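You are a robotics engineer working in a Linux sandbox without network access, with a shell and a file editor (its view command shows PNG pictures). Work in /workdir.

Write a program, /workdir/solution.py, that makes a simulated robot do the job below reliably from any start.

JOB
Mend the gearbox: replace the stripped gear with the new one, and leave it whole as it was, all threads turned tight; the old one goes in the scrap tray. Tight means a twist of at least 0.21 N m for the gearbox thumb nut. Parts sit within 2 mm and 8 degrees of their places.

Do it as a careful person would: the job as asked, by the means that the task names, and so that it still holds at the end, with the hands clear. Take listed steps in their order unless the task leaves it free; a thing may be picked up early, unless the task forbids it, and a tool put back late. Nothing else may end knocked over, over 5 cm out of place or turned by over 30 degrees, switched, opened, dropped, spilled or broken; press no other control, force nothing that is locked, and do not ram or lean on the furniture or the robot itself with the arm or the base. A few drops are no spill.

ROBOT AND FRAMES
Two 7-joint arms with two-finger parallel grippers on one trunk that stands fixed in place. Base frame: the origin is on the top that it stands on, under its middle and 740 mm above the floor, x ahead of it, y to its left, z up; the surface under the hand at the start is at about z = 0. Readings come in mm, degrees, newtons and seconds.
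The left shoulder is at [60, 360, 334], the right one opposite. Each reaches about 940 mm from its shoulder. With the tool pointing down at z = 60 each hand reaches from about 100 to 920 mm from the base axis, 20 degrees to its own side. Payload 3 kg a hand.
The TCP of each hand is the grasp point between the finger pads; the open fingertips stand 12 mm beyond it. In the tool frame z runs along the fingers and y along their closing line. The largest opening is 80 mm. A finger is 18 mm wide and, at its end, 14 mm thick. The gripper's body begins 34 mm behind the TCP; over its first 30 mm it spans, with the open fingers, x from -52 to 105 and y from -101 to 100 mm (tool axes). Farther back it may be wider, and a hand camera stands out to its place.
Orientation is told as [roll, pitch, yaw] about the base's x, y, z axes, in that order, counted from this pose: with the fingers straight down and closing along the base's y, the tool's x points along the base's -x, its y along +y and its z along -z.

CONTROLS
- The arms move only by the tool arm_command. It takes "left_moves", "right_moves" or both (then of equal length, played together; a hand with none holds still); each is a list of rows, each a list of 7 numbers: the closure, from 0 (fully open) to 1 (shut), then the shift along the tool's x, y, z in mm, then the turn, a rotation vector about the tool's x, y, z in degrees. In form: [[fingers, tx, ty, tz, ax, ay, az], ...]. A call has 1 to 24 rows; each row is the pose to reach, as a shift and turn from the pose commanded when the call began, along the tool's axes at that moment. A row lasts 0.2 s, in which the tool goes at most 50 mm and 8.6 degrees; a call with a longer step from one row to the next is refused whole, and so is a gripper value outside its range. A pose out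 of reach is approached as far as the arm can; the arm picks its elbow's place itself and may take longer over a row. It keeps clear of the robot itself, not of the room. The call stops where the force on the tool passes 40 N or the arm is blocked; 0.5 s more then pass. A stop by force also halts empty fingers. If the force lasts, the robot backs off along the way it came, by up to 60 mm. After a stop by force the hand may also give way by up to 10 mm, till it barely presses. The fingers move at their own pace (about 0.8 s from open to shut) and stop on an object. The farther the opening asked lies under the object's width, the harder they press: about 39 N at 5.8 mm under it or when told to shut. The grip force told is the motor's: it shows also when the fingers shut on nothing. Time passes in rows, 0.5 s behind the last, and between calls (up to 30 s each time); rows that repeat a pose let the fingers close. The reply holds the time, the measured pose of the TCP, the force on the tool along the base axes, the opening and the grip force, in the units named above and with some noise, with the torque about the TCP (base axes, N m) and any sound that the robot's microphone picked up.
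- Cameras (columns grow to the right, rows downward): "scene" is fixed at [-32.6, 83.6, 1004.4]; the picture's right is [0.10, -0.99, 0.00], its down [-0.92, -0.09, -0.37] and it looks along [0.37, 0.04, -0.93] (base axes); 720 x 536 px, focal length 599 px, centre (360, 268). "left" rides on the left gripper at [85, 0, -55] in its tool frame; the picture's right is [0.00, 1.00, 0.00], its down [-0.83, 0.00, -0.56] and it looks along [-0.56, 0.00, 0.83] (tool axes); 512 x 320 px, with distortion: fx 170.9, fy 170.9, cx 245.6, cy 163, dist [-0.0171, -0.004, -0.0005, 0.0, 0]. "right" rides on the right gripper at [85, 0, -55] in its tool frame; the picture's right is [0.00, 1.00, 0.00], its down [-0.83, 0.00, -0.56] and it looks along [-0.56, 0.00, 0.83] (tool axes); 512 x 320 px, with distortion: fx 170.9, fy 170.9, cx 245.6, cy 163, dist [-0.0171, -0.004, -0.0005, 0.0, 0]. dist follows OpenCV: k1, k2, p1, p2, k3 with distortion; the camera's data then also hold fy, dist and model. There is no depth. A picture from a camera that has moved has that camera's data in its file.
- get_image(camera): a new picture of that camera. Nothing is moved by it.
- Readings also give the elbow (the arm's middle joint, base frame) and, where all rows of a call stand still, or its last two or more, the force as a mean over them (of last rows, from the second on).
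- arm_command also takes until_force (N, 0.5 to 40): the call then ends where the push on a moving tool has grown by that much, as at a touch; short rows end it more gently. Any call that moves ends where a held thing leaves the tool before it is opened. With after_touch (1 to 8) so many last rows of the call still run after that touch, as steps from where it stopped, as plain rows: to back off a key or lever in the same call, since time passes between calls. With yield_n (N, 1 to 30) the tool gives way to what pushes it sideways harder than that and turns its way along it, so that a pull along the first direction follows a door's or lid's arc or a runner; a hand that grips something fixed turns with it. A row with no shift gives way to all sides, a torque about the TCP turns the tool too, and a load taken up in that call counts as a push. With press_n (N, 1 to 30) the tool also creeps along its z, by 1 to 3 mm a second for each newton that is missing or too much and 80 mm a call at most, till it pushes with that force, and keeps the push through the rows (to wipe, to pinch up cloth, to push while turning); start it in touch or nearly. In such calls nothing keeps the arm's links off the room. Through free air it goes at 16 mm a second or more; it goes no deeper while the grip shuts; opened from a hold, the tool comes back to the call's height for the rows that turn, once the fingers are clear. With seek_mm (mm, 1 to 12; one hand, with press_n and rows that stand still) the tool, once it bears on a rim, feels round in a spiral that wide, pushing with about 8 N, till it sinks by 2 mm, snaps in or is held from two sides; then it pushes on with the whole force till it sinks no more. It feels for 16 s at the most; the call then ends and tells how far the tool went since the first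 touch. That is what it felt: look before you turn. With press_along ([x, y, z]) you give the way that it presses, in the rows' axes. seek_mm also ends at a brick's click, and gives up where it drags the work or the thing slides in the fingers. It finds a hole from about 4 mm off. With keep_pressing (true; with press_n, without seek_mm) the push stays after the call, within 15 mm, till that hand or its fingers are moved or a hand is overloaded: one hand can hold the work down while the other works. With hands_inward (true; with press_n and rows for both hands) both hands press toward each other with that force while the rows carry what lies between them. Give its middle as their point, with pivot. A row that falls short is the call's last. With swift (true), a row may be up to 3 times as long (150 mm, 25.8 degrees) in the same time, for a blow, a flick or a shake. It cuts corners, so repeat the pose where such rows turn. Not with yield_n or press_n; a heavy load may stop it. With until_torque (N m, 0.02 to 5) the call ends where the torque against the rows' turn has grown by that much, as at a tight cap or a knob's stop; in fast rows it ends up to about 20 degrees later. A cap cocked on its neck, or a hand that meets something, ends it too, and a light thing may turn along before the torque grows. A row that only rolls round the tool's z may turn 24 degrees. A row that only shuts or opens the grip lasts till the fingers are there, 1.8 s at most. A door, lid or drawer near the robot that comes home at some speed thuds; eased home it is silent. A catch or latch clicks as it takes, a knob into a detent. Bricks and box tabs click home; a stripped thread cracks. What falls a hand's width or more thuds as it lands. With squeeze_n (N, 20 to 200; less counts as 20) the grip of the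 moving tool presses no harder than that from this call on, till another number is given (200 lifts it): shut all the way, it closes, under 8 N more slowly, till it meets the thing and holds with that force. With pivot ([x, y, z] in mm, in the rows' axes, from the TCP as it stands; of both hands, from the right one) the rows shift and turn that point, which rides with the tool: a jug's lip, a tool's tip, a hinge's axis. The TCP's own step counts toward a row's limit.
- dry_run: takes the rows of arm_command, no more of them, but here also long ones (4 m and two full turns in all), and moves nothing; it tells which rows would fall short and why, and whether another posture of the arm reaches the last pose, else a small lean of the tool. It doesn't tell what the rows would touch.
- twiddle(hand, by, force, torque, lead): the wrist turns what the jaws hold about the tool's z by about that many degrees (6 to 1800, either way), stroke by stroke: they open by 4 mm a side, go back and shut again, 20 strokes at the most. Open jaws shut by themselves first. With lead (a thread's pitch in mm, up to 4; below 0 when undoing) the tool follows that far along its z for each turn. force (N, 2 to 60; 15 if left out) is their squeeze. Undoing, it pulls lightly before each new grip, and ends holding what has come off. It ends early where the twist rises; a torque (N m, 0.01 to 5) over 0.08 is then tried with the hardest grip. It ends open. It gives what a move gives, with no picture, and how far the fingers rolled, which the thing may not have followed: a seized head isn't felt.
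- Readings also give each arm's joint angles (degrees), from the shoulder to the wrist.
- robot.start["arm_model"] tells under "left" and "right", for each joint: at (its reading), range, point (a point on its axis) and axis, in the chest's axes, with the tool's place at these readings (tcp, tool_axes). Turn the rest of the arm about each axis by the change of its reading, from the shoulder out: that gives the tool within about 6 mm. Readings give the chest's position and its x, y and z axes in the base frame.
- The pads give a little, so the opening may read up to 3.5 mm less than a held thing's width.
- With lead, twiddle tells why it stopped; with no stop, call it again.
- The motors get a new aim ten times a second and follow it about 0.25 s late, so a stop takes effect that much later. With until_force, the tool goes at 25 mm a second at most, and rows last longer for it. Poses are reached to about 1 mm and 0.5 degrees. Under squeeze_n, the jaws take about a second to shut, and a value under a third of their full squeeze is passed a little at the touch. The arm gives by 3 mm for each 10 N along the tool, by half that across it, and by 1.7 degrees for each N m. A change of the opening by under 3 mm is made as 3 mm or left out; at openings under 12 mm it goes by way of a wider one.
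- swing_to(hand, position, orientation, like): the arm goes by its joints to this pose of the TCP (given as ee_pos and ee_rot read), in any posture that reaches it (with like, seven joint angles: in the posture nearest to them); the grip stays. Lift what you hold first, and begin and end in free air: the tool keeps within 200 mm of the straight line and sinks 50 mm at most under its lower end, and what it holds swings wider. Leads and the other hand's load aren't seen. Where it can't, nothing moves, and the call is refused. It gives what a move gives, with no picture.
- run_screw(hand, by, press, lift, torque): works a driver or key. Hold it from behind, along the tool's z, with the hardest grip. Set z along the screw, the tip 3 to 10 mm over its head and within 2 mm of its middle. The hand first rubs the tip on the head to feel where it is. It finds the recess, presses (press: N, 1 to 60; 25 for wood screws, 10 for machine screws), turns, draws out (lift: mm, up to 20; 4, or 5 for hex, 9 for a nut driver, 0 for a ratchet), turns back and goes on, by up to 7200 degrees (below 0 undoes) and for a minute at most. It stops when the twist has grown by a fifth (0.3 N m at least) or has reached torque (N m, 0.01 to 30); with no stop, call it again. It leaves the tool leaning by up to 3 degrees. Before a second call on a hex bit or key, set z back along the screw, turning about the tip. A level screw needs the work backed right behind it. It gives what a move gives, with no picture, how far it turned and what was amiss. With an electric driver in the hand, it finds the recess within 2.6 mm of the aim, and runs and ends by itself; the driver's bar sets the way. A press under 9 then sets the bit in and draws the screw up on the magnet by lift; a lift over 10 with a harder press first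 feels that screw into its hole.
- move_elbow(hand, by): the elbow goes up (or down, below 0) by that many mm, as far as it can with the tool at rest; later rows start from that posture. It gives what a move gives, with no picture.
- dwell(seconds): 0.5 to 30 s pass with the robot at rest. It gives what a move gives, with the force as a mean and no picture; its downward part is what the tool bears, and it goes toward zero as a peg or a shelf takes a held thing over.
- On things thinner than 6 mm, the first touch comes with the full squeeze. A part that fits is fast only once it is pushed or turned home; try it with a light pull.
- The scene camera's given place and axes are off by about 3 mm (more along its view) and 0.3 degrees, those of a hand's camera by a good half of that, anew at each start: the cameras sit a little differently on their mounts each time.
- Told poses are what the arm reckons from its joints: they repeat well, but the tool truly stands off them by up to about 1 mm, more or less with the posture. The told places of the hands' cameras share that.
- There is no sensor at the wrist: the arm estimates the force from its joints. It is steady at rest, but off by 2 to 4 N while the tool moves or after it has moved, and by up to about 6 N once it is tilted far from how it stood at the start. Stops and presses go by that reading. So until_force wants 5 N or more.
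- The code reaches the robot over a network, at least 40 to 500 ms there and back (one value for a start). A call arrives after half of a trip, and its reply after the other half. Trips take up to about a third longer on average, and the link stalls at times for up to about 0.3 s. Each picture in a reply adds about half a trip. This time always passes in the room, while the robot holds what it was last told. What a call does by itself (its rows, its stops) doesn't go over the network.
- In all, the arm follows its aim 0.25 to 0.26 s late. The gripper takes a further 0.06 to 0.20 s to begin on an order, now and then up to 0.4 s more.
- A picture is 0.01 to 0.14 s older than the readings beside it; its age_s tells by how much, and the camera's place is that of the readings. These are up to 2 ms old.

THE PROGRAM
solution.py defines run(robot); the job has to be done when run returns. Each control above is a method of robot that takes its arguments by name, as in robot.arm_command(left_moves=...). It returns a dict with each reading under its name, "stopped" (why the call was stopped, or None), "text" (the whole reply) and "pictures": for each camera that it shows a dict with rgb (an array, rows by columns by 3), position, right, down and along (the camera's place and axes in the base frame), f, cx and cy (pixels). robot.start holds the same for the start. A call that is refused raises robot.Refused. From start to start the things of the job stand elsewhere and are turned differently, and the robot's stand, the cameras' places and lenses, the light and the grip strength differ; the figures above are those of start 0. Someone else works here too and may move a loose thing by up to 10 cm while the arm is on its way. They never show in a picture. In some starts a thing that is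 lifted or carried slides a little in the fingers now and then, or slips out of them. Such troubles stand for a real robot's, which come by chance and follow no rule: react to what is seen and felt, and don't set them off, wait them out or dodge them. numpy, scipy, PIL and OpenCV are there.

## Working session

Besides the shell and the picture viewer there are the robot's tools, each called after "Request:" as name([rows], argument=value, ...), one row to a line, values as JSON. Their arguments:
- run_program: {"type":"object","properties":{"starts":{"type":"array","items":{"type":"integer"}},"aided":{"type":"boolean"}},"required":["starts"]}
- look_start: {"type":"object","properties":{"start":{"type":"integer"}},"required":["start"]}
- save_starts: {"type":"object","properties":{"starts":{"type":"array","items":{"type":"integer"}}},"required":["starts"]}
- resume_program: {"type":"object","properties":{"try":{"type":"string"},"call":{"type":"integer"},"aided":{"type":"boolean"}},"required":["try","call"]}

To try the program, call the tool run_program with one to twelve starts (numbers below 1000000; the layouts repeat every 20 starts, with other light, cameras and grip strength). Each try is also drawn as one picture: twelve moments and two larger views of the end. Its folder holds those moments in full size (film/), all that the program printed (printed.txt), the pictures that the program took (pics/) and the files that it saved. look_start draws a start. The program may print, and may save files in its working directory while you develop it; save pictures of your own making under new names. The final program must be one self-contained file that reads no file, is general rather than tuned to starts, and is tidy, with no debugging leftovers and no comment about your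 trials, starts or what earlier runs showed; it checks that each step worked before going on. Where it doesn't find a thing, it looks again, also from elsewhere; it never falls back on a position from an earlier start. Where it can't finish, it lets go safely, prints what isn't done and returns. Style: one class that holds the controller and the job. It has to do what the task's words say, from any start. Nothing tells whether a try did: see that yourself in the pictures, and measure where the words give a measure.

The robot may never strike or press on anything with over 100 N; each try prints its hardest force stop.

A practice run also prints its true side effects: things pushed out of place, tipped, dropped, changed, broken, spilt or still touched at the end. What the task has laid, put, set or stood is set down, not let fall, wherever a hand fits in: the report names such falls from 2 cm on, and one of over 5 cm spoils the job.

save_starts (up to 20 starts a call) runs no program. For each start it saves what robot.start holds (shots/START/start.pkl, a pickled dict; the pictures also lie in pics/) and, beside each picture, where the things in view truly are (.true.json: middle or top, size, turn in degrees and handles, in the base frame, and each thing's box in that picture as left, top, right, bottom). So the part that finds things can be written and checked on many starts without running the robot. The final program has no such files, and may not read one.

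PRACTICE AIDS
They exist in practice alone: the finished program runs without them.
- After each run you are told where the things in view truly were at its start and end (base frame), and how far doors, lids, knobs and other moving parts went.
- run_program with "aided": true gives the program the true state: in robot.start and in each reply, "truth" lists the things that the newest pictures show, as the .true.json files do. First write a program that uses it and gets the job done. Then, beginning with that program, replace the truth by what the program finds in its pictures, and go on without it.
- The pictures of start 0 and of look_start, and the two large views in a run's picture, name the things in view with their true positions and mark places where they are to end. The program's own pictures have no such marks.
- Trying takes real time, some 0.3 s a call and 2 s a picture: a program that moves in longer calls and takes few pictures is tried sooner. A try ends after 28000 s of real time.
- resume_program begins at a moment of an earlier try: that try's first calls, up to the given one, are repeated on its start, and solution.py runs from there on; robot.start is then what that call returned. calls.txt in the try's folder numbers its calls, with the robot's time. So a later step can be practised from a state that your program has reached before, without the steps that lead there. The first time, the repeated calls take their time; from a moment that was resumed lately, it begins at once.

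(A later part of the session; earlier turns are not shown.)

```bash
cd /workdir; ls; ls dev runs; cat dev/base.py; cat dev/kin.py
```

```text
dev
pics
runs
shots
solution.py
start0
dev:
base.py
crop.py
e1.py
e10.py
e11.py
e2.py
e3.py
e4.py
e5.py
e6.py
e7.py
e8.py
e9.py
kin.py
mont.py

runs:
002_start0
003_start0
004_start0
005_start0
006_start0
007_start0
008_start0
009_start0
010_start0
011_start1
011_start11
011_start12
011_start13
011_start16
011_start17
011_start18
011_start2
011_start3
011_start4
011_start8
011_start9
012_start0
012_start12
012_start2
012_start22
import numpy as np, time, json, os, sys
from scipy.spatial.transform import Rotation as Rot
DOWN = np.diag([-1.0, 1.0, -1.0])
def rot(yaw=0, pitch=0, roll=0):
    return Rot.from_euler('xyz', [roll, pitch, yaw], degrees=True).as_matrix() @ DOWN
class B:
    def __init__(s, robot):
        s.r = robot; s.st = robot.start; s.grip = {'left': 0.0, 'right': 0.0}; s.truth = {}
        s.upd(robot.start)
    def upd(s, rep):
        if 'right_ee_pos' in rep: s.st = rep
        t = rep.get('truth')
        if t:
            for th in (t['things'] if isinstance(t, dict) else t): s.truth[th['name']] = th
        return rep
    def pose(s, h='right'):
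        r = s.st[h + '_ee_rot']
        return np.array(s.st[h + '_ee_pos'], float), rot(r[2], r[1], r[0])
    def show(s, tag, h='right'):
        st = s.st
        print(tag, 't', st['t'], st[h+'_ee_pos'], st[h+'_ee_rot'], 'F', st[h+'_contact_force'], 'T', st[h+'_ft_torque'], 'w', st[h+'_gripper_width'], 'g', st[h+'_grasp_force'], 'stop', st['stopped'], flush=True)
    def cmd(s, rows, h='right', **k):
        return s.upd(s.r.arm_command(**{h + '_moves': [[float(x) for x in r] for r in rows]}, **k))
    def move(s, p, R=None, h='right', step=40, hold=0, **k):
        while True:
            p0, R0 = s.pose(h)
            d = R0.T @ (np.array(p, float) - p0)
            w = np.zeros(3) if R is None else Rot.from_matrix(R0.T @ R).as_rotvec(degrees=True)
            n = int(max(1, np.ceil(np.linalg.norm(d) / step), np.ceil(np.linalg.norm(w) / 8)))
            m = min(n, 24 - hold)
            rows = [[s.grip[h], *(d * (i + 1) / n), *(w * (i + 1) / n)] for i in range(m)]
            rows += [rows[-1]] * hold
            rep = s.cmd(rows, h, **k)
            if m == n or rep['stopped']: return rep
    def fingers(s, width, h='right', **k):
        s.grip[h] = 1 - width / 80
        return s.cmd([[s.grip[h], 0, 0, 0, 0, 0, 0]], h, **k)
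    def pic(s, cam='right'):
        return s.upd(s.r.get_image(camera=cam))['pictures'][cam]
    def T(s, name):
        t = s.truth[name]
        return np.array(t.get('centre', t.get('top')), float), t['yaw']
def extra(rep):
    return [l for l in rep['text'].split('\n') if not l.startswith(('left', 'chest', 'right_e', 'right_c', 'right_f', 'right_g', 't:'))]
import numpy as np, pickle
from scipy.spatial.transform import Rotation as Rot
from scipy.optimize import least_squares
DOWN = np.diag([-1.0, 1.0, -1.0])
def rot(yaw=0, pitch=0, roll=0):
    return Rot.from_euler('xyz', [roll, pitch, yaw], degrees=True).as_matrix() @ DOWN
st = pickle.load(open('/workdir/shots/0/start.pkl','rb'))
def fk(h, q):
    m = st['arm_model'][h]
    R = np.eye(3); t = np.array(st['chest position'], float); pts=[]
    for p, a, d in zip(m['point'], m['axis'], np.radians(np.array(q) - m['at'])):
        p = np.array(p); Rj = Rot.from_rotvec(np.array(a)/np.linalg.norm(a) * d).as_matrix()
        pts.append(R @ p + t)
        t = t + R @ (p - Rj @ p); R = R @ Rj
    return R @ np.array(m['tcp']) + t, R @ np.array(m['tool_axes']).T, pts
def ik(h, p, R, q0, j3=None):
    def f(q):
        a, b, _ = fk(h, q)
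        r = [*(a - p), *(Rot.from_matrix(R.T @ b).as_rotvec() * 300)]
        if j3 is not None: r.append((q[4] - j3) * 1)
        return r
    s = least_squares(f, q0)
    return s.x, np.abs(s.fun).max()
if __name__ == '__main__':
    print(fk('right', [-28.3, -69.2, 84.8, 173.7, 82.5, 70.0, -22.1]))
    for z in (15, 80, 130, 200):
      for r in (212, 250, 272, 300, 340, 400):
        out=[]
        for j5 in (0, -30, -60, -90):
            q, e = ik('right', np.array([60+r, -360, z]), rot(0), [-j5*0.0, 10, j5*0.3, 150, j5, 30, 0], j5)
            out.append(f"{np.round(q).astype(int).tolist()} e{e:.0f} el{np.round(fk('right',q)[2][3]).astype(int).tolist()}")
        print(z, r, ' | '.join(out))
```

```bash
cd /workdir; cat dev/e11.py; ls runs/011_start1 runs/011_start1/pics; cat runs/011_start1/pics/*right.json | head -50; cat shots/1/pics/000_scene.true.json
```

```text
def run(robot):
    b = B(robot); h = 'right'
    N, G = 'gearbox thumb nut', 'gearbox body'
    def ny(): b.pic(); return b.truth[N]['yaw'], b.truth[G]['yaw']
    def tz(n, step):
        o = []
        for i in range(n):
            b.cmd([[b.grip[h],0,0,0,0,0,step]]); o.append(b.st['right_ft_torque'][2])
        return o
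    for k in ('left', 'right'):
        p, R = b.pose(k); b.move([p[0], p[1], 400], None, k)
    b.move([430, 340, 620], rot(0), 'left')
    g = []
    for k in ('left', 'right'):
        b.fingers(0, k); b.fingers(0, k); g.append(b.st[k + '_grasp_force']); b.fingers(40, k)
    c, yaw = b.T(N)
    b.move([c[0], c[1], 130], rot(100)); y0 = ny(); b.move([c[0], c[1], 84.5], rot(100), step=10); b.move([c[0], c[1], 84.5], rot(100))
    free = tz(6, 3)
    b.fingers(0); g.append(b.st['right_grasp_force'])
    t = tz(16, 3); y1 = ny()
    print('grip', g, 'free %.2f' % np.mean(free), 'tighten', np.round(np.reshape(t, (4, 4)).mean(1), 2), y0, y1)
    b.fingers(38); b.fingers(0)
    b.cmd([[1,0,0,0,0,0,-15*(k+1)] for k in range(6)]); y2 = ny()
    b.cmd([[1,0,0,0,0,0,20*(k+1)] for k in range(7)]); y3 = ny()
    t = tz(8, 3); y4 = ny()
    b.fingers(38)
    print('undo', y2, 'fast', y3, 'slow', y4, '%.2f' % np.mean(t), 'free %.2f' % np.mean(tz(6, 3)))
runs/011_start1:
calls.txt
film
film.png
pics
printed.txt
solution.py

runs/011_start1/pics:
000_left.json
000_left.png
000_right.json
000_right.png
000_scene.json
000_scene.png
008_right.json
008_right.png
012_left.json
012_left.png
014_left.json
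014_left.png
017_left.json
017_left.png
019_left.json
019_left.png
022_left.json
022_left.png
024_left.json
024_left.png
026_left.json
026_left.png
{"position": [560.9, -208.8, 408.1], "right": [0.0005, 1.0, 0.0015], "down": [0.8261, -0.0013, 0.5635], "along": [0.5635, 0.0009, -0.8261], "f": 170.9, "cx": 245.6, "cy": 163.0, "fy": 170.9, "dist": [-0.0171, -0.004, -0.0005, 0.0, 0], "model": "radial", "age_s": 0.051}{"position": [287.9, -48.3, 412.0], "right": [0.0019, 1.0, -0.0005], "down": [0.9687, -0.0016, 0.2481], "along": [0.2481, -0.0009, -0.9687], "f": 170.9, "cx": 245.6, "cy": 163.0, "fy": 170.9, "dist": [-0.0171, -0.004, -0.0005, 0.0, 0], "model": "radial", "age_s": 0.036}{"time_s": 0.0, "things": [{"name": "gearbox body", "centre": [312.0, 3.0, 42.0], "size": [170.0, 100.0, 83.0], "yaw": -88.0, "tilt": 0, "foot_top_z": [0.0, 84.0], "box": [308, 289, 421, 369]}, {"name": "camera platform", "centre": [314.0, -37.0, 57.0], "size": [59.0, 59.0, 34.0], "yaw": -88.0, "tilt": 0, "foot_top_z": [40.0, 74.0], "box": [371, 311, 408, 348]}, {"name": "new gear", "centre": [314.0, -212.0, 15.0], "size": [52.0, 52.0, 22.0], "yaw": -88.0, "tilt": 0, "foot_top_z": [4.0, 26.0], "box": [477, 342, 509, 374]}, {"name": "bridge bar", "centre": [312.0, 15.0, 66.0], "size": [26.0, 94.0, 8.0], "yaw": -88.0, "tilt": 0, "foot_top_z": [62.0, 70.0], "box": [344, 290, 371, 349]}, {"name": "gearbox thumb nut", "centre": [312.0, 15.0, 77.0], "size": [28.0, 28.0, 14.0], "yaw": -88.0, "tilt": 0, "foot_top_z": [70.0, 84.0], "box": [349, 308, 367, 326]}, {"name": "stripped gear", "centre": [313.0, 15.0, 51.0], "size": [52.0, 49.0, 22.0], "yaw": -88.0, "tilt": 0, "foot_top_z": [40.0, 62.0], "box": [342, 309, 374, 338]}, {"name": "pan scrap", "top": [386.0, 247.0, 4.0], "size": [124.0, 124.0], "yaw":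 -91.0}, {"name": "gearbox leaflet", "centre": [580.0, 55.0, 133.0], "size": [420.0, 193.0, 265.0], "yaw": -91.0, "tilt": 0, "foot_top_z": [0.0, 265.0], "box": [245, 48, 523, 260]}, {"name": "scrap tray", "centre": [386.0, 247.0, 15.0], "size": [130.0, 130.0, 30.0], "yaw": -91.0, "tilt": 0, "foot_top_z": [0.0, 30.0], "box": [189, 215, 284, 303]}]}
```

```bash
cd /workdir; cat runs/011_start1/solution.py | tail -50; cat dev/mont.py; python dev/mont.py /tmp/m1.png 3 1.0 runs/011_start1/pics/008_right.png runs/011_start1/pics/01*png runs/011_start1/pics/02*png; cat runs/011_start1/printed.txt
```

```text
        st = s.st
        print(tag, 't', st['t'], st[h+'_ee_pos'], st[h+'_ee_rot'], 'F', st[h+'_contact_force'], 'T', st[h+'_ft_torque'], 'w', st[h+'_gripper_width'], 'g', st[h+'_grasp_force'], 'stop', st['stopped'], flush=True)
    def cmd(s, rows, h='right', **k):
        return s.upd(s.r.arm_command(**{h + '_moves': [[float(x) for x in r] for r in rows]}, **k))
    def move(s, p, R=None, h='right', step=40, hold=0, **k):
        while True:
            p0, R0 = s.pose(h)
            d = R0.T @ (np.array(p, float) - p0)
            w = np.zeros(3) if R is None else Rot.from_matrix(R0.T @ R).as_rotvec(degrees=True)
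            n = int(max(1, np.ceil(np.linalg.norm(d) / step), np.ceil(np.linalg.norm(w) / 8)))
            m = min(n, 24 - hold)
            rows = [[s.grip[h], *(d * (i + 1) / n), *(w * (i + 1) / n)] for i in range(m)]
            rows += [rows[-1]] * hold
            rep = s.cmd(rows, h, **k)
            if m == n or rep['stopped']: return rep
    def fingers(s, width, h='right', **k):
        s.grip[h] = 1 - width / 80
        return s.cmd([[s.grip[h], 0, 0, 0, 0, 0, 0]], h, **k)
    def pic(s, cam='right'):
        return s.upd(s.r.get_image(camera=cam))['pictures'][cam]
    def T(s, name):
        t = s.truth[name]
        return np.array(t.get('centre', t.get('top')), float), t['yaw']
def extra(rep):
    return [l for l in rep['text'].split('\n') if not l.startswith(('left', 'chest', 'right_e', 'right_c', 'right_f', 'right_g', 't:'))]
def run(robot):
    b = B(robot)
    N, G = 'gearbox thumb nut', 'gearbox body'
    for h in ('left', 'right'):
        p, R = b.pose(h); b.move([p[0], p[1], 400], None, h)
    b.move([430, 340, 620], rot(0), 'left')
    b.fingers(0); print('grip', b.st['right_grasp_force']); b.fingers(80)
    b.move([350, -50, 330], rot(0, 20)); b.pic()
    c, yaw = b.T(N)
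    def view(h, p, z, y, ahead=35):
        b.move([p[0] + ahead*np.cos(np.radians(y)), p[1] + ahead*np.sin(np.radians(y)), z], rot(y), h); b.pic(h); b.show('v', h); print('  J', b.st[h+'_joint angles'])
    if c[1] > 20 or c[0] < 220:
        az = np.degrees(np.arctan2(c[1] + 360, c[0] - 60))
        for y in (az - 60, az + 10, az + 90): view('right', c, 120, y)
        s, _ = b.T('pan scrap'); view('right', s, 130, 20)
        b.move([400, -200, 300], rot(20))
    b.move([430, -340, 620], rot(0))
    b.move([350, 50, 330], rot(0, 20), 'left'); b.pic('left')
    if not (c[1] > 20 or c[0] < 220):
        az = np.degrees(np.arctan2(c[1] - 360, c[0] - 60))
        for y in (az + 60, az - 10, az - 90): view('left', c, 120, y)
    g, _ = b.T('new gear')
    view('left', g, 130, -45); view('left', g, 60, -45)
    s, y = b.T('spares tray'); y = np.radians(y + 90)
    view('left', s + 45*np.array([np.cos(y), np.sin(y), 0]), 70, -60)
import sys
from PIL import Image, ImageDraw
out=sys.argv[1]; cols=int(sys.argv[2]); sc=float(sys.argv[3]); fs=sys.argv[4:]
ims=[Image.open(f).convert('RGB') for f in fs]
w=int(max(i.width for i in ims)*sc); h=int(max(i.height for i in ims)*sc)
im=Image.new('RGB',(w*cols,h*((len(fs)+cols-1)//cols)))
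for k,(a,f) in enumerate(zip(ims,fs)):
    a=a.resize((int(a.width*sc),int(a.height*sc)),Image.LANCZOS); ImageDraw.Draw(a).text((4,4),f[-34:],fill='red'); im.paste(a,((k%cols)*w,(k//cols)*h))
im.save(out)
grip 30.9
v t 17.4 [347.7, 19.9, 120.3] [0.0, 0.2, 6.5] F [0.8, 1.4, 0.2] T [-0.29, 0.06, 0.03] w 79.9 g 0.0 stop None
  J [17.4, 7.8, 30.9, 147.8, -8.8, 25.9, 62.6]
v t 19.8 [327.3, -17.1, 119.6] [0.1, -0.2, -64.2] F [-0.1, 1.9, 0.6] T [-0.18, -0.14, 0.15] w 79.9 g 0.0 stop None
  J [12.6, 11.6, 39.8, 144.6, -16.5, 27.3, 2.3]
v t 22.5 [284.1, -5.1, 119.4] [0.2, 0.4, -143.8] F [0.1, -1.4, 0.9] T [0.06, -0.12, 0.2] w 79.9 g 0.2 stop None
  J [-3.0, 9.3, 58.2, 150.7, -19.6, 25.4, -71.2]
v t 25.7 [339.0, -237.0, 129.2] [-0.3, 0.4, -44.8] F [-0.4, -0.9, -1.0] T [0.06, 0.0, -0.05] w 79.9 g 0.1 stop None
  J [41.2, 36.9, 26.6, 101.2, -20.9, 47.2, 32.8]
v t 26.8 [338.6, -236.9, 61.0] [0.1, -0.1, -45.1] F [-0.6, 1.9, 1.2] T [-0.29, -0.13, 0.04] w 79.9 g 0.0 stop None
  J [43.9, 43.9, 23.0, 100.2, -24.6, 40.9, 34.9]
v t 27.8 [412.9, -264.2, 69.1] [-0.1, 0.4, -60.2] F [1.2, -1.5, 0.6] T [0.07, 0.03, -0.12] w 79.9 g 0.0 stop None
  J [41.1, 52.8, 24.9, 82.8, -25.6, 50.5, 13.7]
```

View /tmp/m1.png

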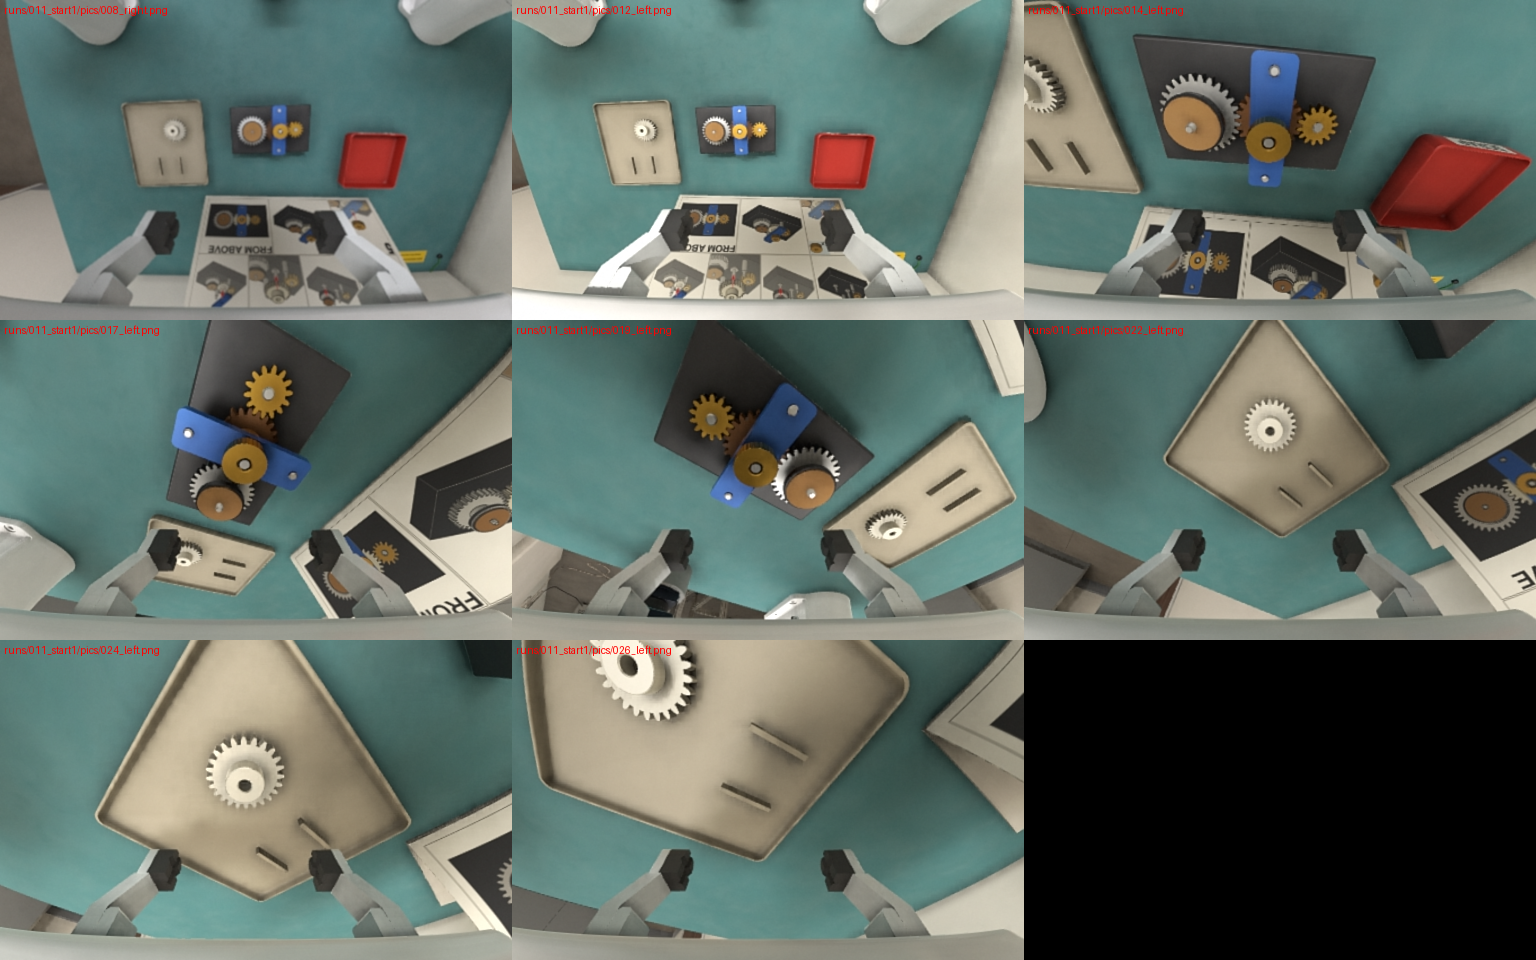

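```bash
cd /workdir; python dev/mont.py /tmp/m1.png 4 0.9 $(for s in 1 2 3 4 8 9 11 12 13 16 17 18; do ls runs/011_start$s/pics/*right.png | sed -n 2p; done); ls shots/0/pics start0/pics pics
```

```text
pics:
a.png
m0.png
m1.png
m2.png
m3.png
z.png

shots/0/pics:
000_left.json
000_left.png
000_left.true.json
000_right.json
000_right.png
000_right.true.json
000_scene.json
000_scene.png
000_scene.true.json

start0/pics:
000_left.json
000_left.png
000_right.json
000_right.png
000_scene.json
000_scene.png
```

View /tmp/m1.png

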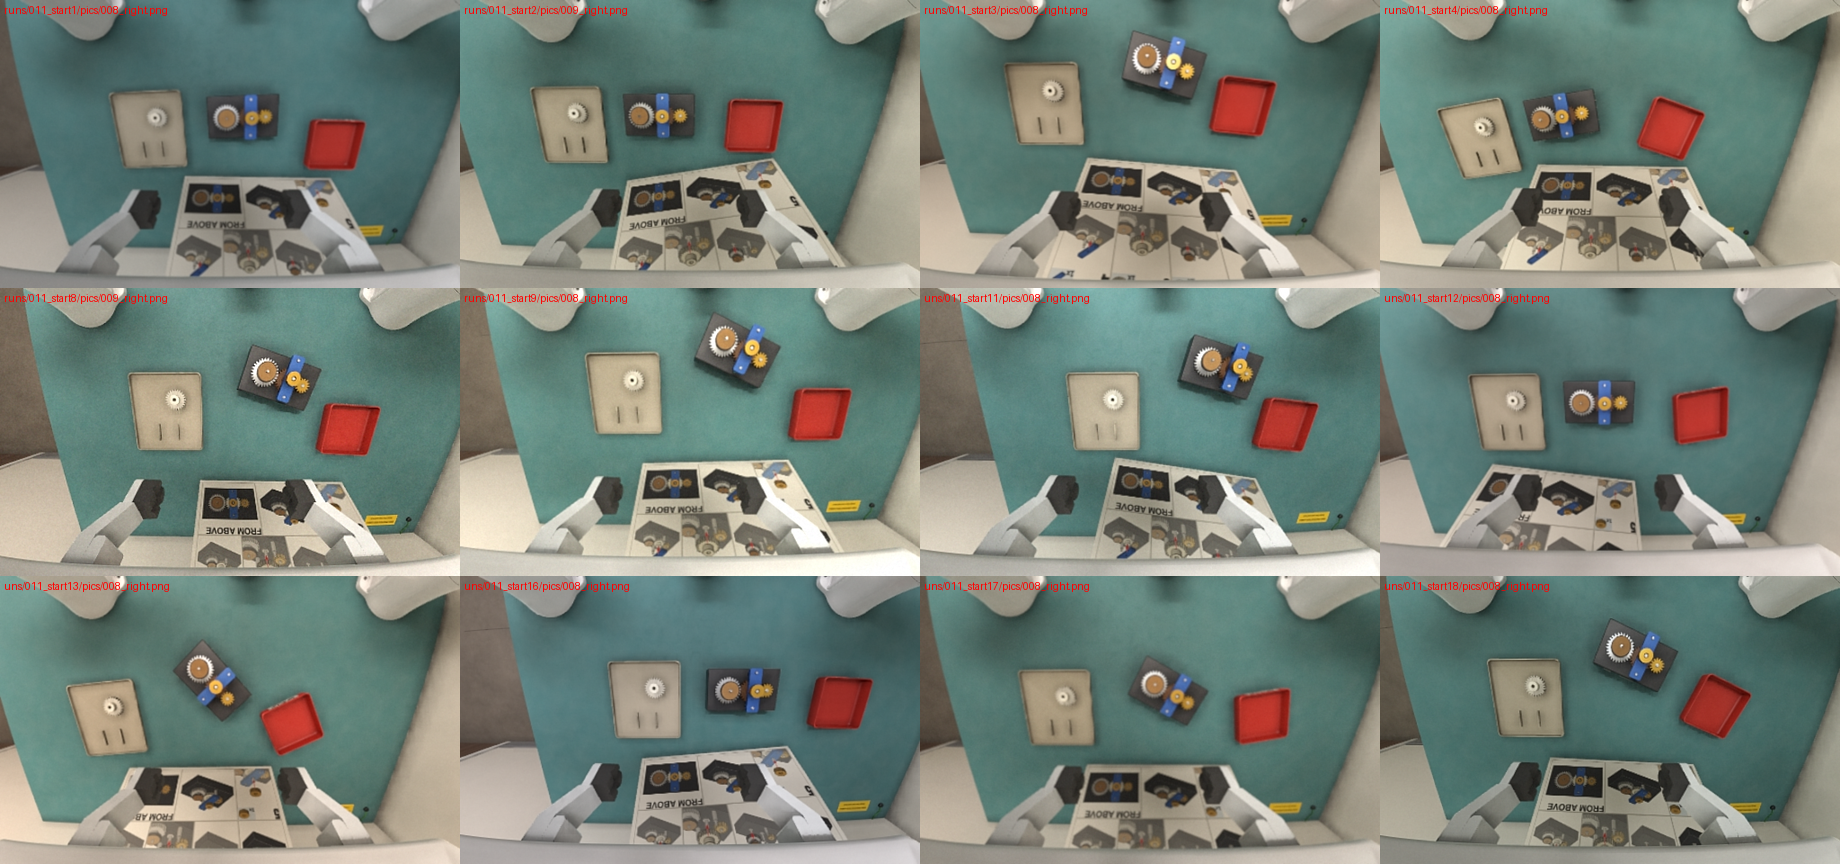

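View /workdir/start0/pics/000_scene.png

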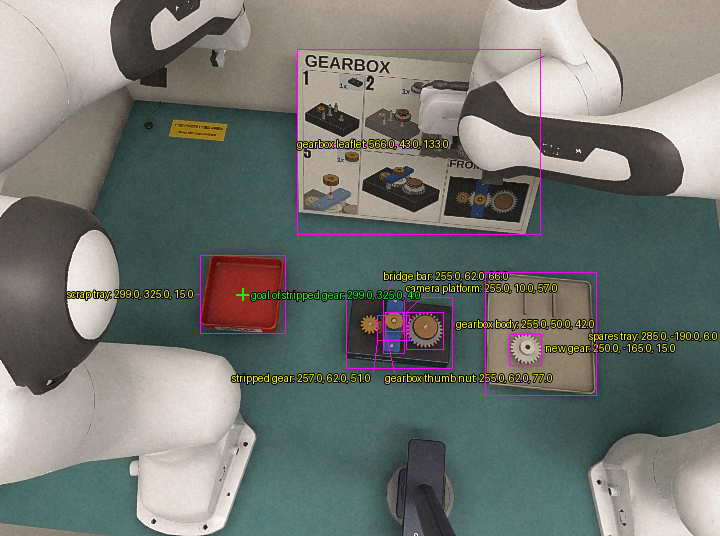

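```bash
cd /workdir; cat > dev/truth.py <<'E'
import json,glob,numpy as np
def truth(s):
    T={}
    for f in glob.glob(f'/workdir/shots/{s%20}/pics/*.true.json'):
        for t in json.load(open(f))['things']: T[t['name']]=t
    return T
if __name__=='__main__':
  for s in range(20):
    T=truth(s); o=[]
    for n in ('gearbox body','gearbox thumb nut','camera platform','bridge bar','new gear','stripped gear','spares tray','scrap tray'):
        t=T.get(n); o.append('-' if not t else f"{[int(x) for x in t['centre'][:2]]}{[int(x) for x in t['size']] if s<4 or 1 else ''}{int(t['yaw'])}".replace(' ',''))
    print(s,*o)
E
python dev/truth.py
```

```text
0 [255,50][170,100,83]-90 [255,62][28,28,14]-90 [255,10][59,59,34]-90 [255,62][26,94,8]-90 [250,-165][52,52,22]-90 [257,62][52,49,22]-90 [285,-190][180,200,12]-90 [299,325][130,130,30]-88
1 [312,3][170,100,83]-88 [312,15][28,28,14]-88 [314,-37][59,59,34]-88 [312,15][26,94,8]-88 [314,-212][52,52,22]-88 [313,15][52,49,22]-88 - [386,247][130,130,30]-91
2 [305,-100][170,100,83]-90 [305,-88][28,28,14]-90 [305,-140][59,59,34]-90 [305,-88][26,94,8]-90 [300,-315][52,52,22]-90 [307,-88][52,49,22]-90 [335,-340][180,200,12]-90 [333,135][130,130,30]-91
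3 [200,1][170,100,83]-105 [203,13][28,28,14]-105 [189,-37][59,59,34]-105 [203,13][26,94,8]-105 [250,-265][52,52,22]-90 [204,12][52,49,22]-105 - [286,199][130,130,30]-96
4 [310,-142][170,100,83]-81 [308,-131][28,28,14]-81 [316,-182][59,59,34]-81 [308,-131][26,94,8]-81 [339,-355][52,52,22]-81 [310,-130][52,49,22]-81 [377,-375][180,200,12]-81 [344,127][130,130,30]-108
5 [305,0][170,100,83]-90 [305,12][28,28,14]-90 [305,-40][59,59,34]-90 [305,12][26,94,8]-90 [300,-215][52,52,22]-90 [307,12][52,49,22]-90 [335,-240][180,200,12]-90 [365,228][130,130,30]-90
6 [255,-50][170,100,83]-90 [255,-38][28,28,14]-90 [255,-90][59,59,34]-90 [255,-38][26,94,8]-90 [250,-265][52,52,22]-90 [257,-38][52,49,22]-90 [285,-290][180,200,12]-90 [318,212][130,130,30]-77
7 [305,0][170,100,83]-90 [305,12][28,28,14]-90 [305,-40][59,59,34]-90 [305,12][26,94,8]-90 [300,-215][52,52,22]-90 [307,12][52,49,22]-90 [335,-240][180,200,12]-90 [363,246][130,130,30]-61
8 [253,83][170,100,83]-107 [256,95][28,28,14]-107 [241,45][59,59,34]-107 [256,95][26,94,8]-107 [300,-165][52,52,22]-90 [258,94][52,49,22]-107 [335,-190][180,200,12]-90 [375,280][130,130,30]-93
9 [192,80][170,100,83]-113 [196,91][28,28,14]-113 [176,43][59,59,34]-113 [196,91][26,94,8]-113 [250,-165][52,52,22]-90 [198,91][52,49,22]-113 - [335,312][130,130,30]-90
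10 [305,0][170,100,83]-90 [305,12][28,28,14]-90 [305,-40][59,59,34]-90 [305,12][26,94,8]-90 [300,-215][52,52,22]-90 [307,12][52,49,22]-90 [335,-240][180,200,12]-90 [387,247][130,130,30]-110
11 [231,140][170,100,83]-105 [234,151][28,28,14]-105 [221,101][59,59,34]-105 [234,151][26,94,8]-105 [300,-115][52,52,22]-90 [236,151][52,49,22]-105 [335,-140][180,200,12]-90 [367,333][130,130,30]-96
12 [305,-50][170,100,83]-90 [305,-38][28,28,14]-90 [305,-90][59,59,34]-90 [305,-38][26,94,8]-90 [300,-265][52,52,22]-90 [307,-38][52,49,22]-90 [335,-290][180,200,12]-90 [339,213][130,130,30]-81
13 [284,-69][170,100,83]-137 [292,-60][28,28,14]-137 [255,-96][59,59,34]-137 [292,-60][26,94,8]-137 [343,-334][52,52,22]-85 [294,-61][52,49,22]-137 [380,-356][180,200,12]-85 [391,138][130,130,30]-64
14 [305,0][170,100,83]-90 [305,12][28,28,14]-90 [305,-40][59,59,34]-90 [305,12][26,94,8]-90 [300,-215][52,52,22]-90 [307,12][52,49,22]-90 [335,-240][180,200,12]-90 [375,244][130,130,30]-125
15 [309,1][170,100,83]-89 [309,13][28,28,14]-89 [310,-39][59,59,34]-89 [309,13][26,94,8]-89 [307,-214][52,52,22]-89 [311,13][52,49,22]-89 [342,-238][180,200,12]-89 [414,235][130,130,30]-56
16 [305,100][170,100,83]-90 [305,112][28,28,14]-90 [305,60][59,59,34]-90 [305,112][26,94,8]-90 [300,-115][52,52,22]-90 [307,112][52,49,22]-90 [335,-140][180,200,12]-90 [339,365][130,130,30]-92
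17 [309,16][170,100,83]-118 [314,27][28,28,14]-118 [290,-19][59,59,34]-118 [314,27][26,94,8]-118 [320,-243][52,52,22]-90 [316,26][52,49,22]-118 [355,-268][180,200,12]-90 [371,270][130,130,30]-80
18 [233,29][170,100,83]-113 [238,40][28,28,14]-113 [218,-8][59,59,34]-113 [238,40][26,94,8]-113 [300,-215][52,52,22]-90 [239,39][52,49,22]-113 [335,-240][180,200,12]-90 [348,245][130,130,30]-112
19 [310,56][170,100,83]-89 [309,68][28,28,14]-89 [310,16][59,59,34]-89 [309,68][26,94,8]-89 [308,-159][52,52,22]-89 [311,68][52,49,22]-89 [343,-183][180,200,12]-89 [407,304][130,130,30]-84
```

```bash
cd /workdir; python - <<'E'
import pickle
st=pickle.load(open('shots/0/start.pkl','rb'))
print({k:(v if k!='rgb' else (v.shape,v.dtype)) for k,v in st['pictures']['right'].items()})
print(list(st.keys()))
E
for r in 002 003 004 005 006 007 008 009 010; do echo $r $(ls runs/${r}_start0/pics/*.png | xargs -n1 basename | tr '\n' ' '); done; cat dev/crop.py; python dev/mont.py /tmp/m1.png 4 0.9 $(ls runs/00[4-9]_start0/pics/*right.png runs/010_start0/pics/*right.png | grep -v 000_ | head -24)
```

```text
{'position': array([399.3, -42.4, 314.8]), 'right': array([ 1.8e-03,  1.0e+00, -4.0e-04]), 'down': array([ 0.8266, -0.0013,  0.5628]), 'along': array([ 0.5628, -0.0015, -0.8266]), 'f': 170.9, 'cx': 245.6, 'cy': 163.0, 'fy': 170.9, 'dist': array([-0.0171, -0.004 , -0.0005,  0.    ,  0.    ]), 'model': 'radial', 'age_s': 0.031, 'rgb': ((320, 512, 3), dtype('uint8'))}
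['stopped', 'text', 't', 'left_ee_pos', 'left_ee_rot', 'left_contact_force', 'left_ft_torque', 'left_gripper_width', 'left_grasp_force', 'left_joint angles', 'left_elbow', 'right_ee_pos', 'right_ee_rot', 'right_contact_force', 'right_ft_torque', 'right_gripper_width', 'right_grasp_force', 'right_joint angles', 'right_elbow', 'chest position', 'chest axes', 'pictures', 'arm_model']
002 000_left.png 000_right.png 000_scene.png 003_right.png 005_right.png 008_right.png 010_right.png 012_right.png 014_right.png 017_right.png 019_right.png 022_right.png 024_right.png 025_scene.png 027_right.png 029_right.png 032_right.png 034_right.png
003 000_left.png 000_right.png 000_scene.png 008_right.png 011_right.png 014_right.png 017_right.png
004 018_right.png 020_right.png 022_right.png 024_right.png 027_right.png 030_right.png 032_right.png 035_right.png 039_right.png 041_right.png 044_right.png 047_right.png 049_right.png 052_right.png 054_right.png 056_right.png 058_right.png 060_right.png 062_right.png 065_right.png 067_right.png 071_right.png 073_right.png 076_right.png 079_right.png 081_right.png 083_right.png 085_right.png 088_right.png 090_right.png 092_right.png 094_right.png 097_right.png 100_right.png 104_right.png 106_right.png 108_right.png 110_right.png 112_right.png 114_right.png 116_right.png 118_right.png
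005 000_left.png 000_right.png 000_scene.png 010_right.png 026_right.png 045_right.png 047_right.png 055_right.png 063_right.png 066_right.png 073_right.png 077_right.png 081_right.png 083_right.png 085_right.png 088_right.png 090_right.png 093_right.png 097_right.png 100_right.png 102_right.png 105_right.png 107_right.png 113_left.png 115_left.png 121_left.png 123_left.png 125_left.png 127_left.png 130_left.png 133_left.png
006 134_left.png 136_left.png 139_left.png 142_left.png 144_left.png 151_right.png 158_right.png 162_right.png 164_right.png 167_right.png 169_right.png
007 170_right.png 176_right.png 182_right.png 188_right.png 190_right.png 192_right.png 195_right.png 198_right.png 202_right.png
008 153_right.png 158_right.png 165_right.png 167_right.png 170_right.png 173_right.png 178_right.png 184_right.png 190_right.png 193_right.png 195_right.png 198_right.png 207_right.png
009 226_right.png 230_right.png 233_right.png 236_right.png 239_right.png
010 241_right.png 247_right.png 251_right.png 255_right.png 259_right.png 263_right.png 267_right.png 270_right.png
import sys
from PIL import Image, ImageDraw
# crop.py out cols scale  file:x0,y0,x1,y1 ...
out=sys.argv[1]; cols=int(sys.argv[2]); sc=float(sys.argv[3])
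ims=[]
for a in sys.argv[4:]:
    f,b=a.split(':'); b=[int(x) for x in b.split(',')]
    i=Image.open(f).convert('RGB').crop(b); i=i.resize((int(i.width*sc),int(i.height*sc)),Image.BICUBIC); ImageDraw.Draw(i).text((4,4),a[-34:],fill='red'); ims.append(i)
w=max(i.width for i in ims); h=max(i.height for i in ims)
im=Image.new('RGB',(w*cols,h*((len(ims)+cols-1)//cols)))
for k,a in enumerate(ims): im.paste(a,((k%cols)*w,(k//cols)*h))
im.save(out)
```

View /tmp/m1.png

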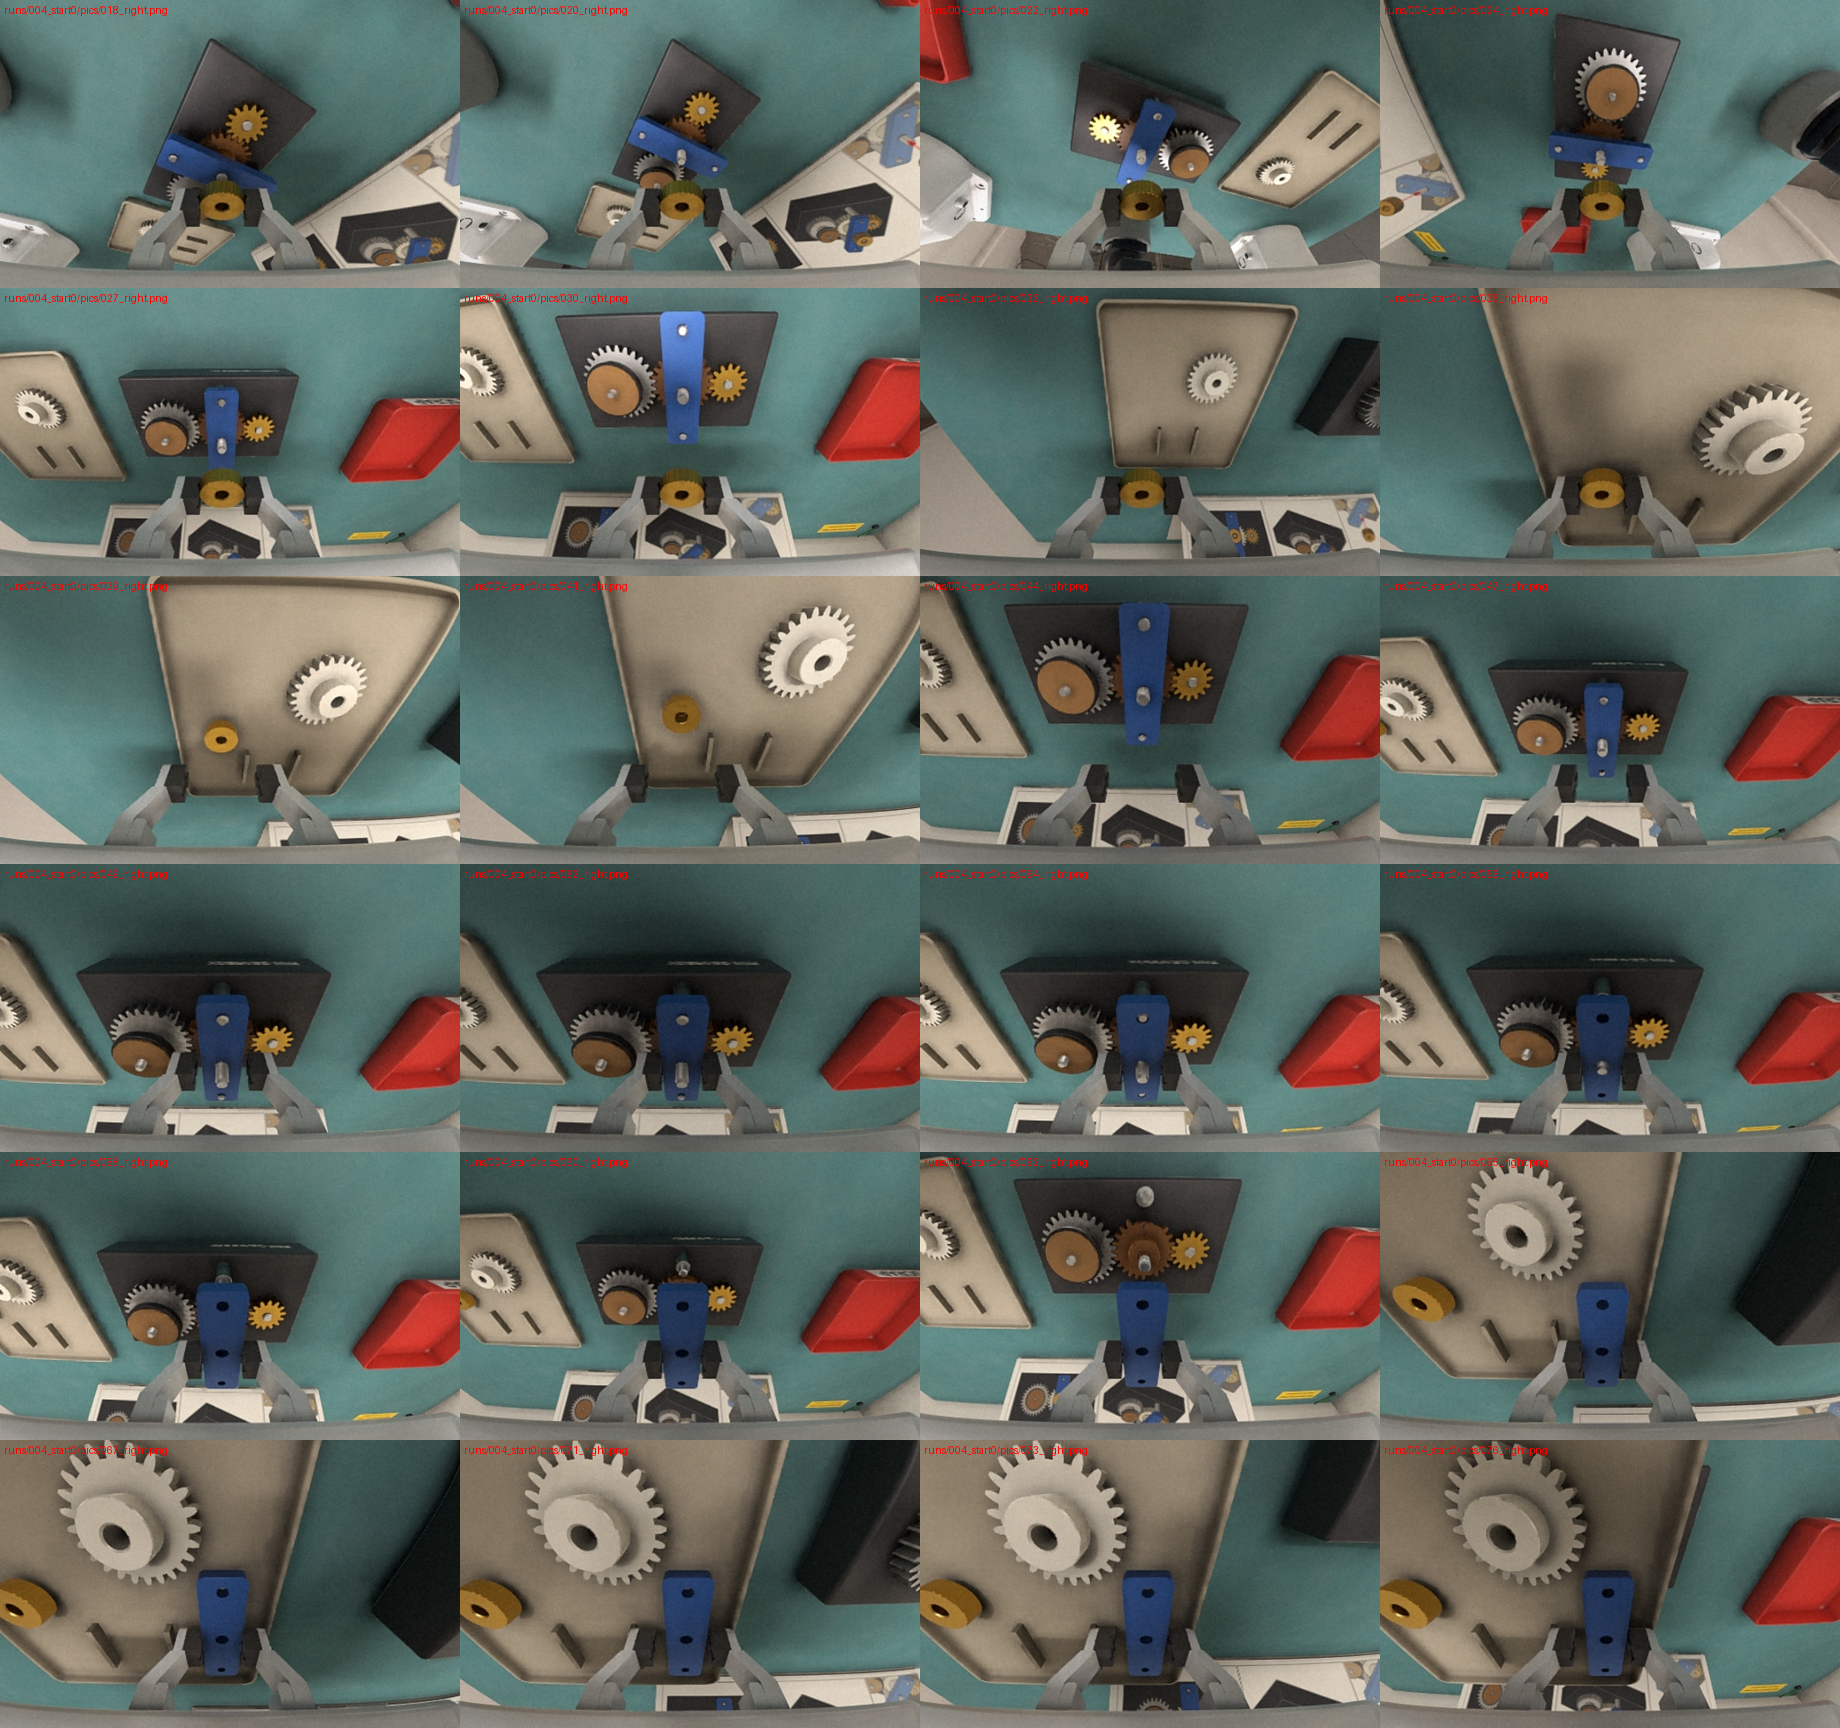

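```bash
cd /workdir; python dev/crop.py /tmp/c.png 2 3.2 runs/011_start1/pics/014_left.png:100,20,380,200 runs/011_start1/pics/017_left.png:140,20,420,210 runs/004_start0/pics/062_right.png:90,20,370,240 runs/006_start0/pics/134_left.png:110,20,390,240 runs/006_start0/pics/136_left.png:110,60,390,280 runs/006_start0/pics/142_left.png:110,60,390,280
```

```text
(no output)
```

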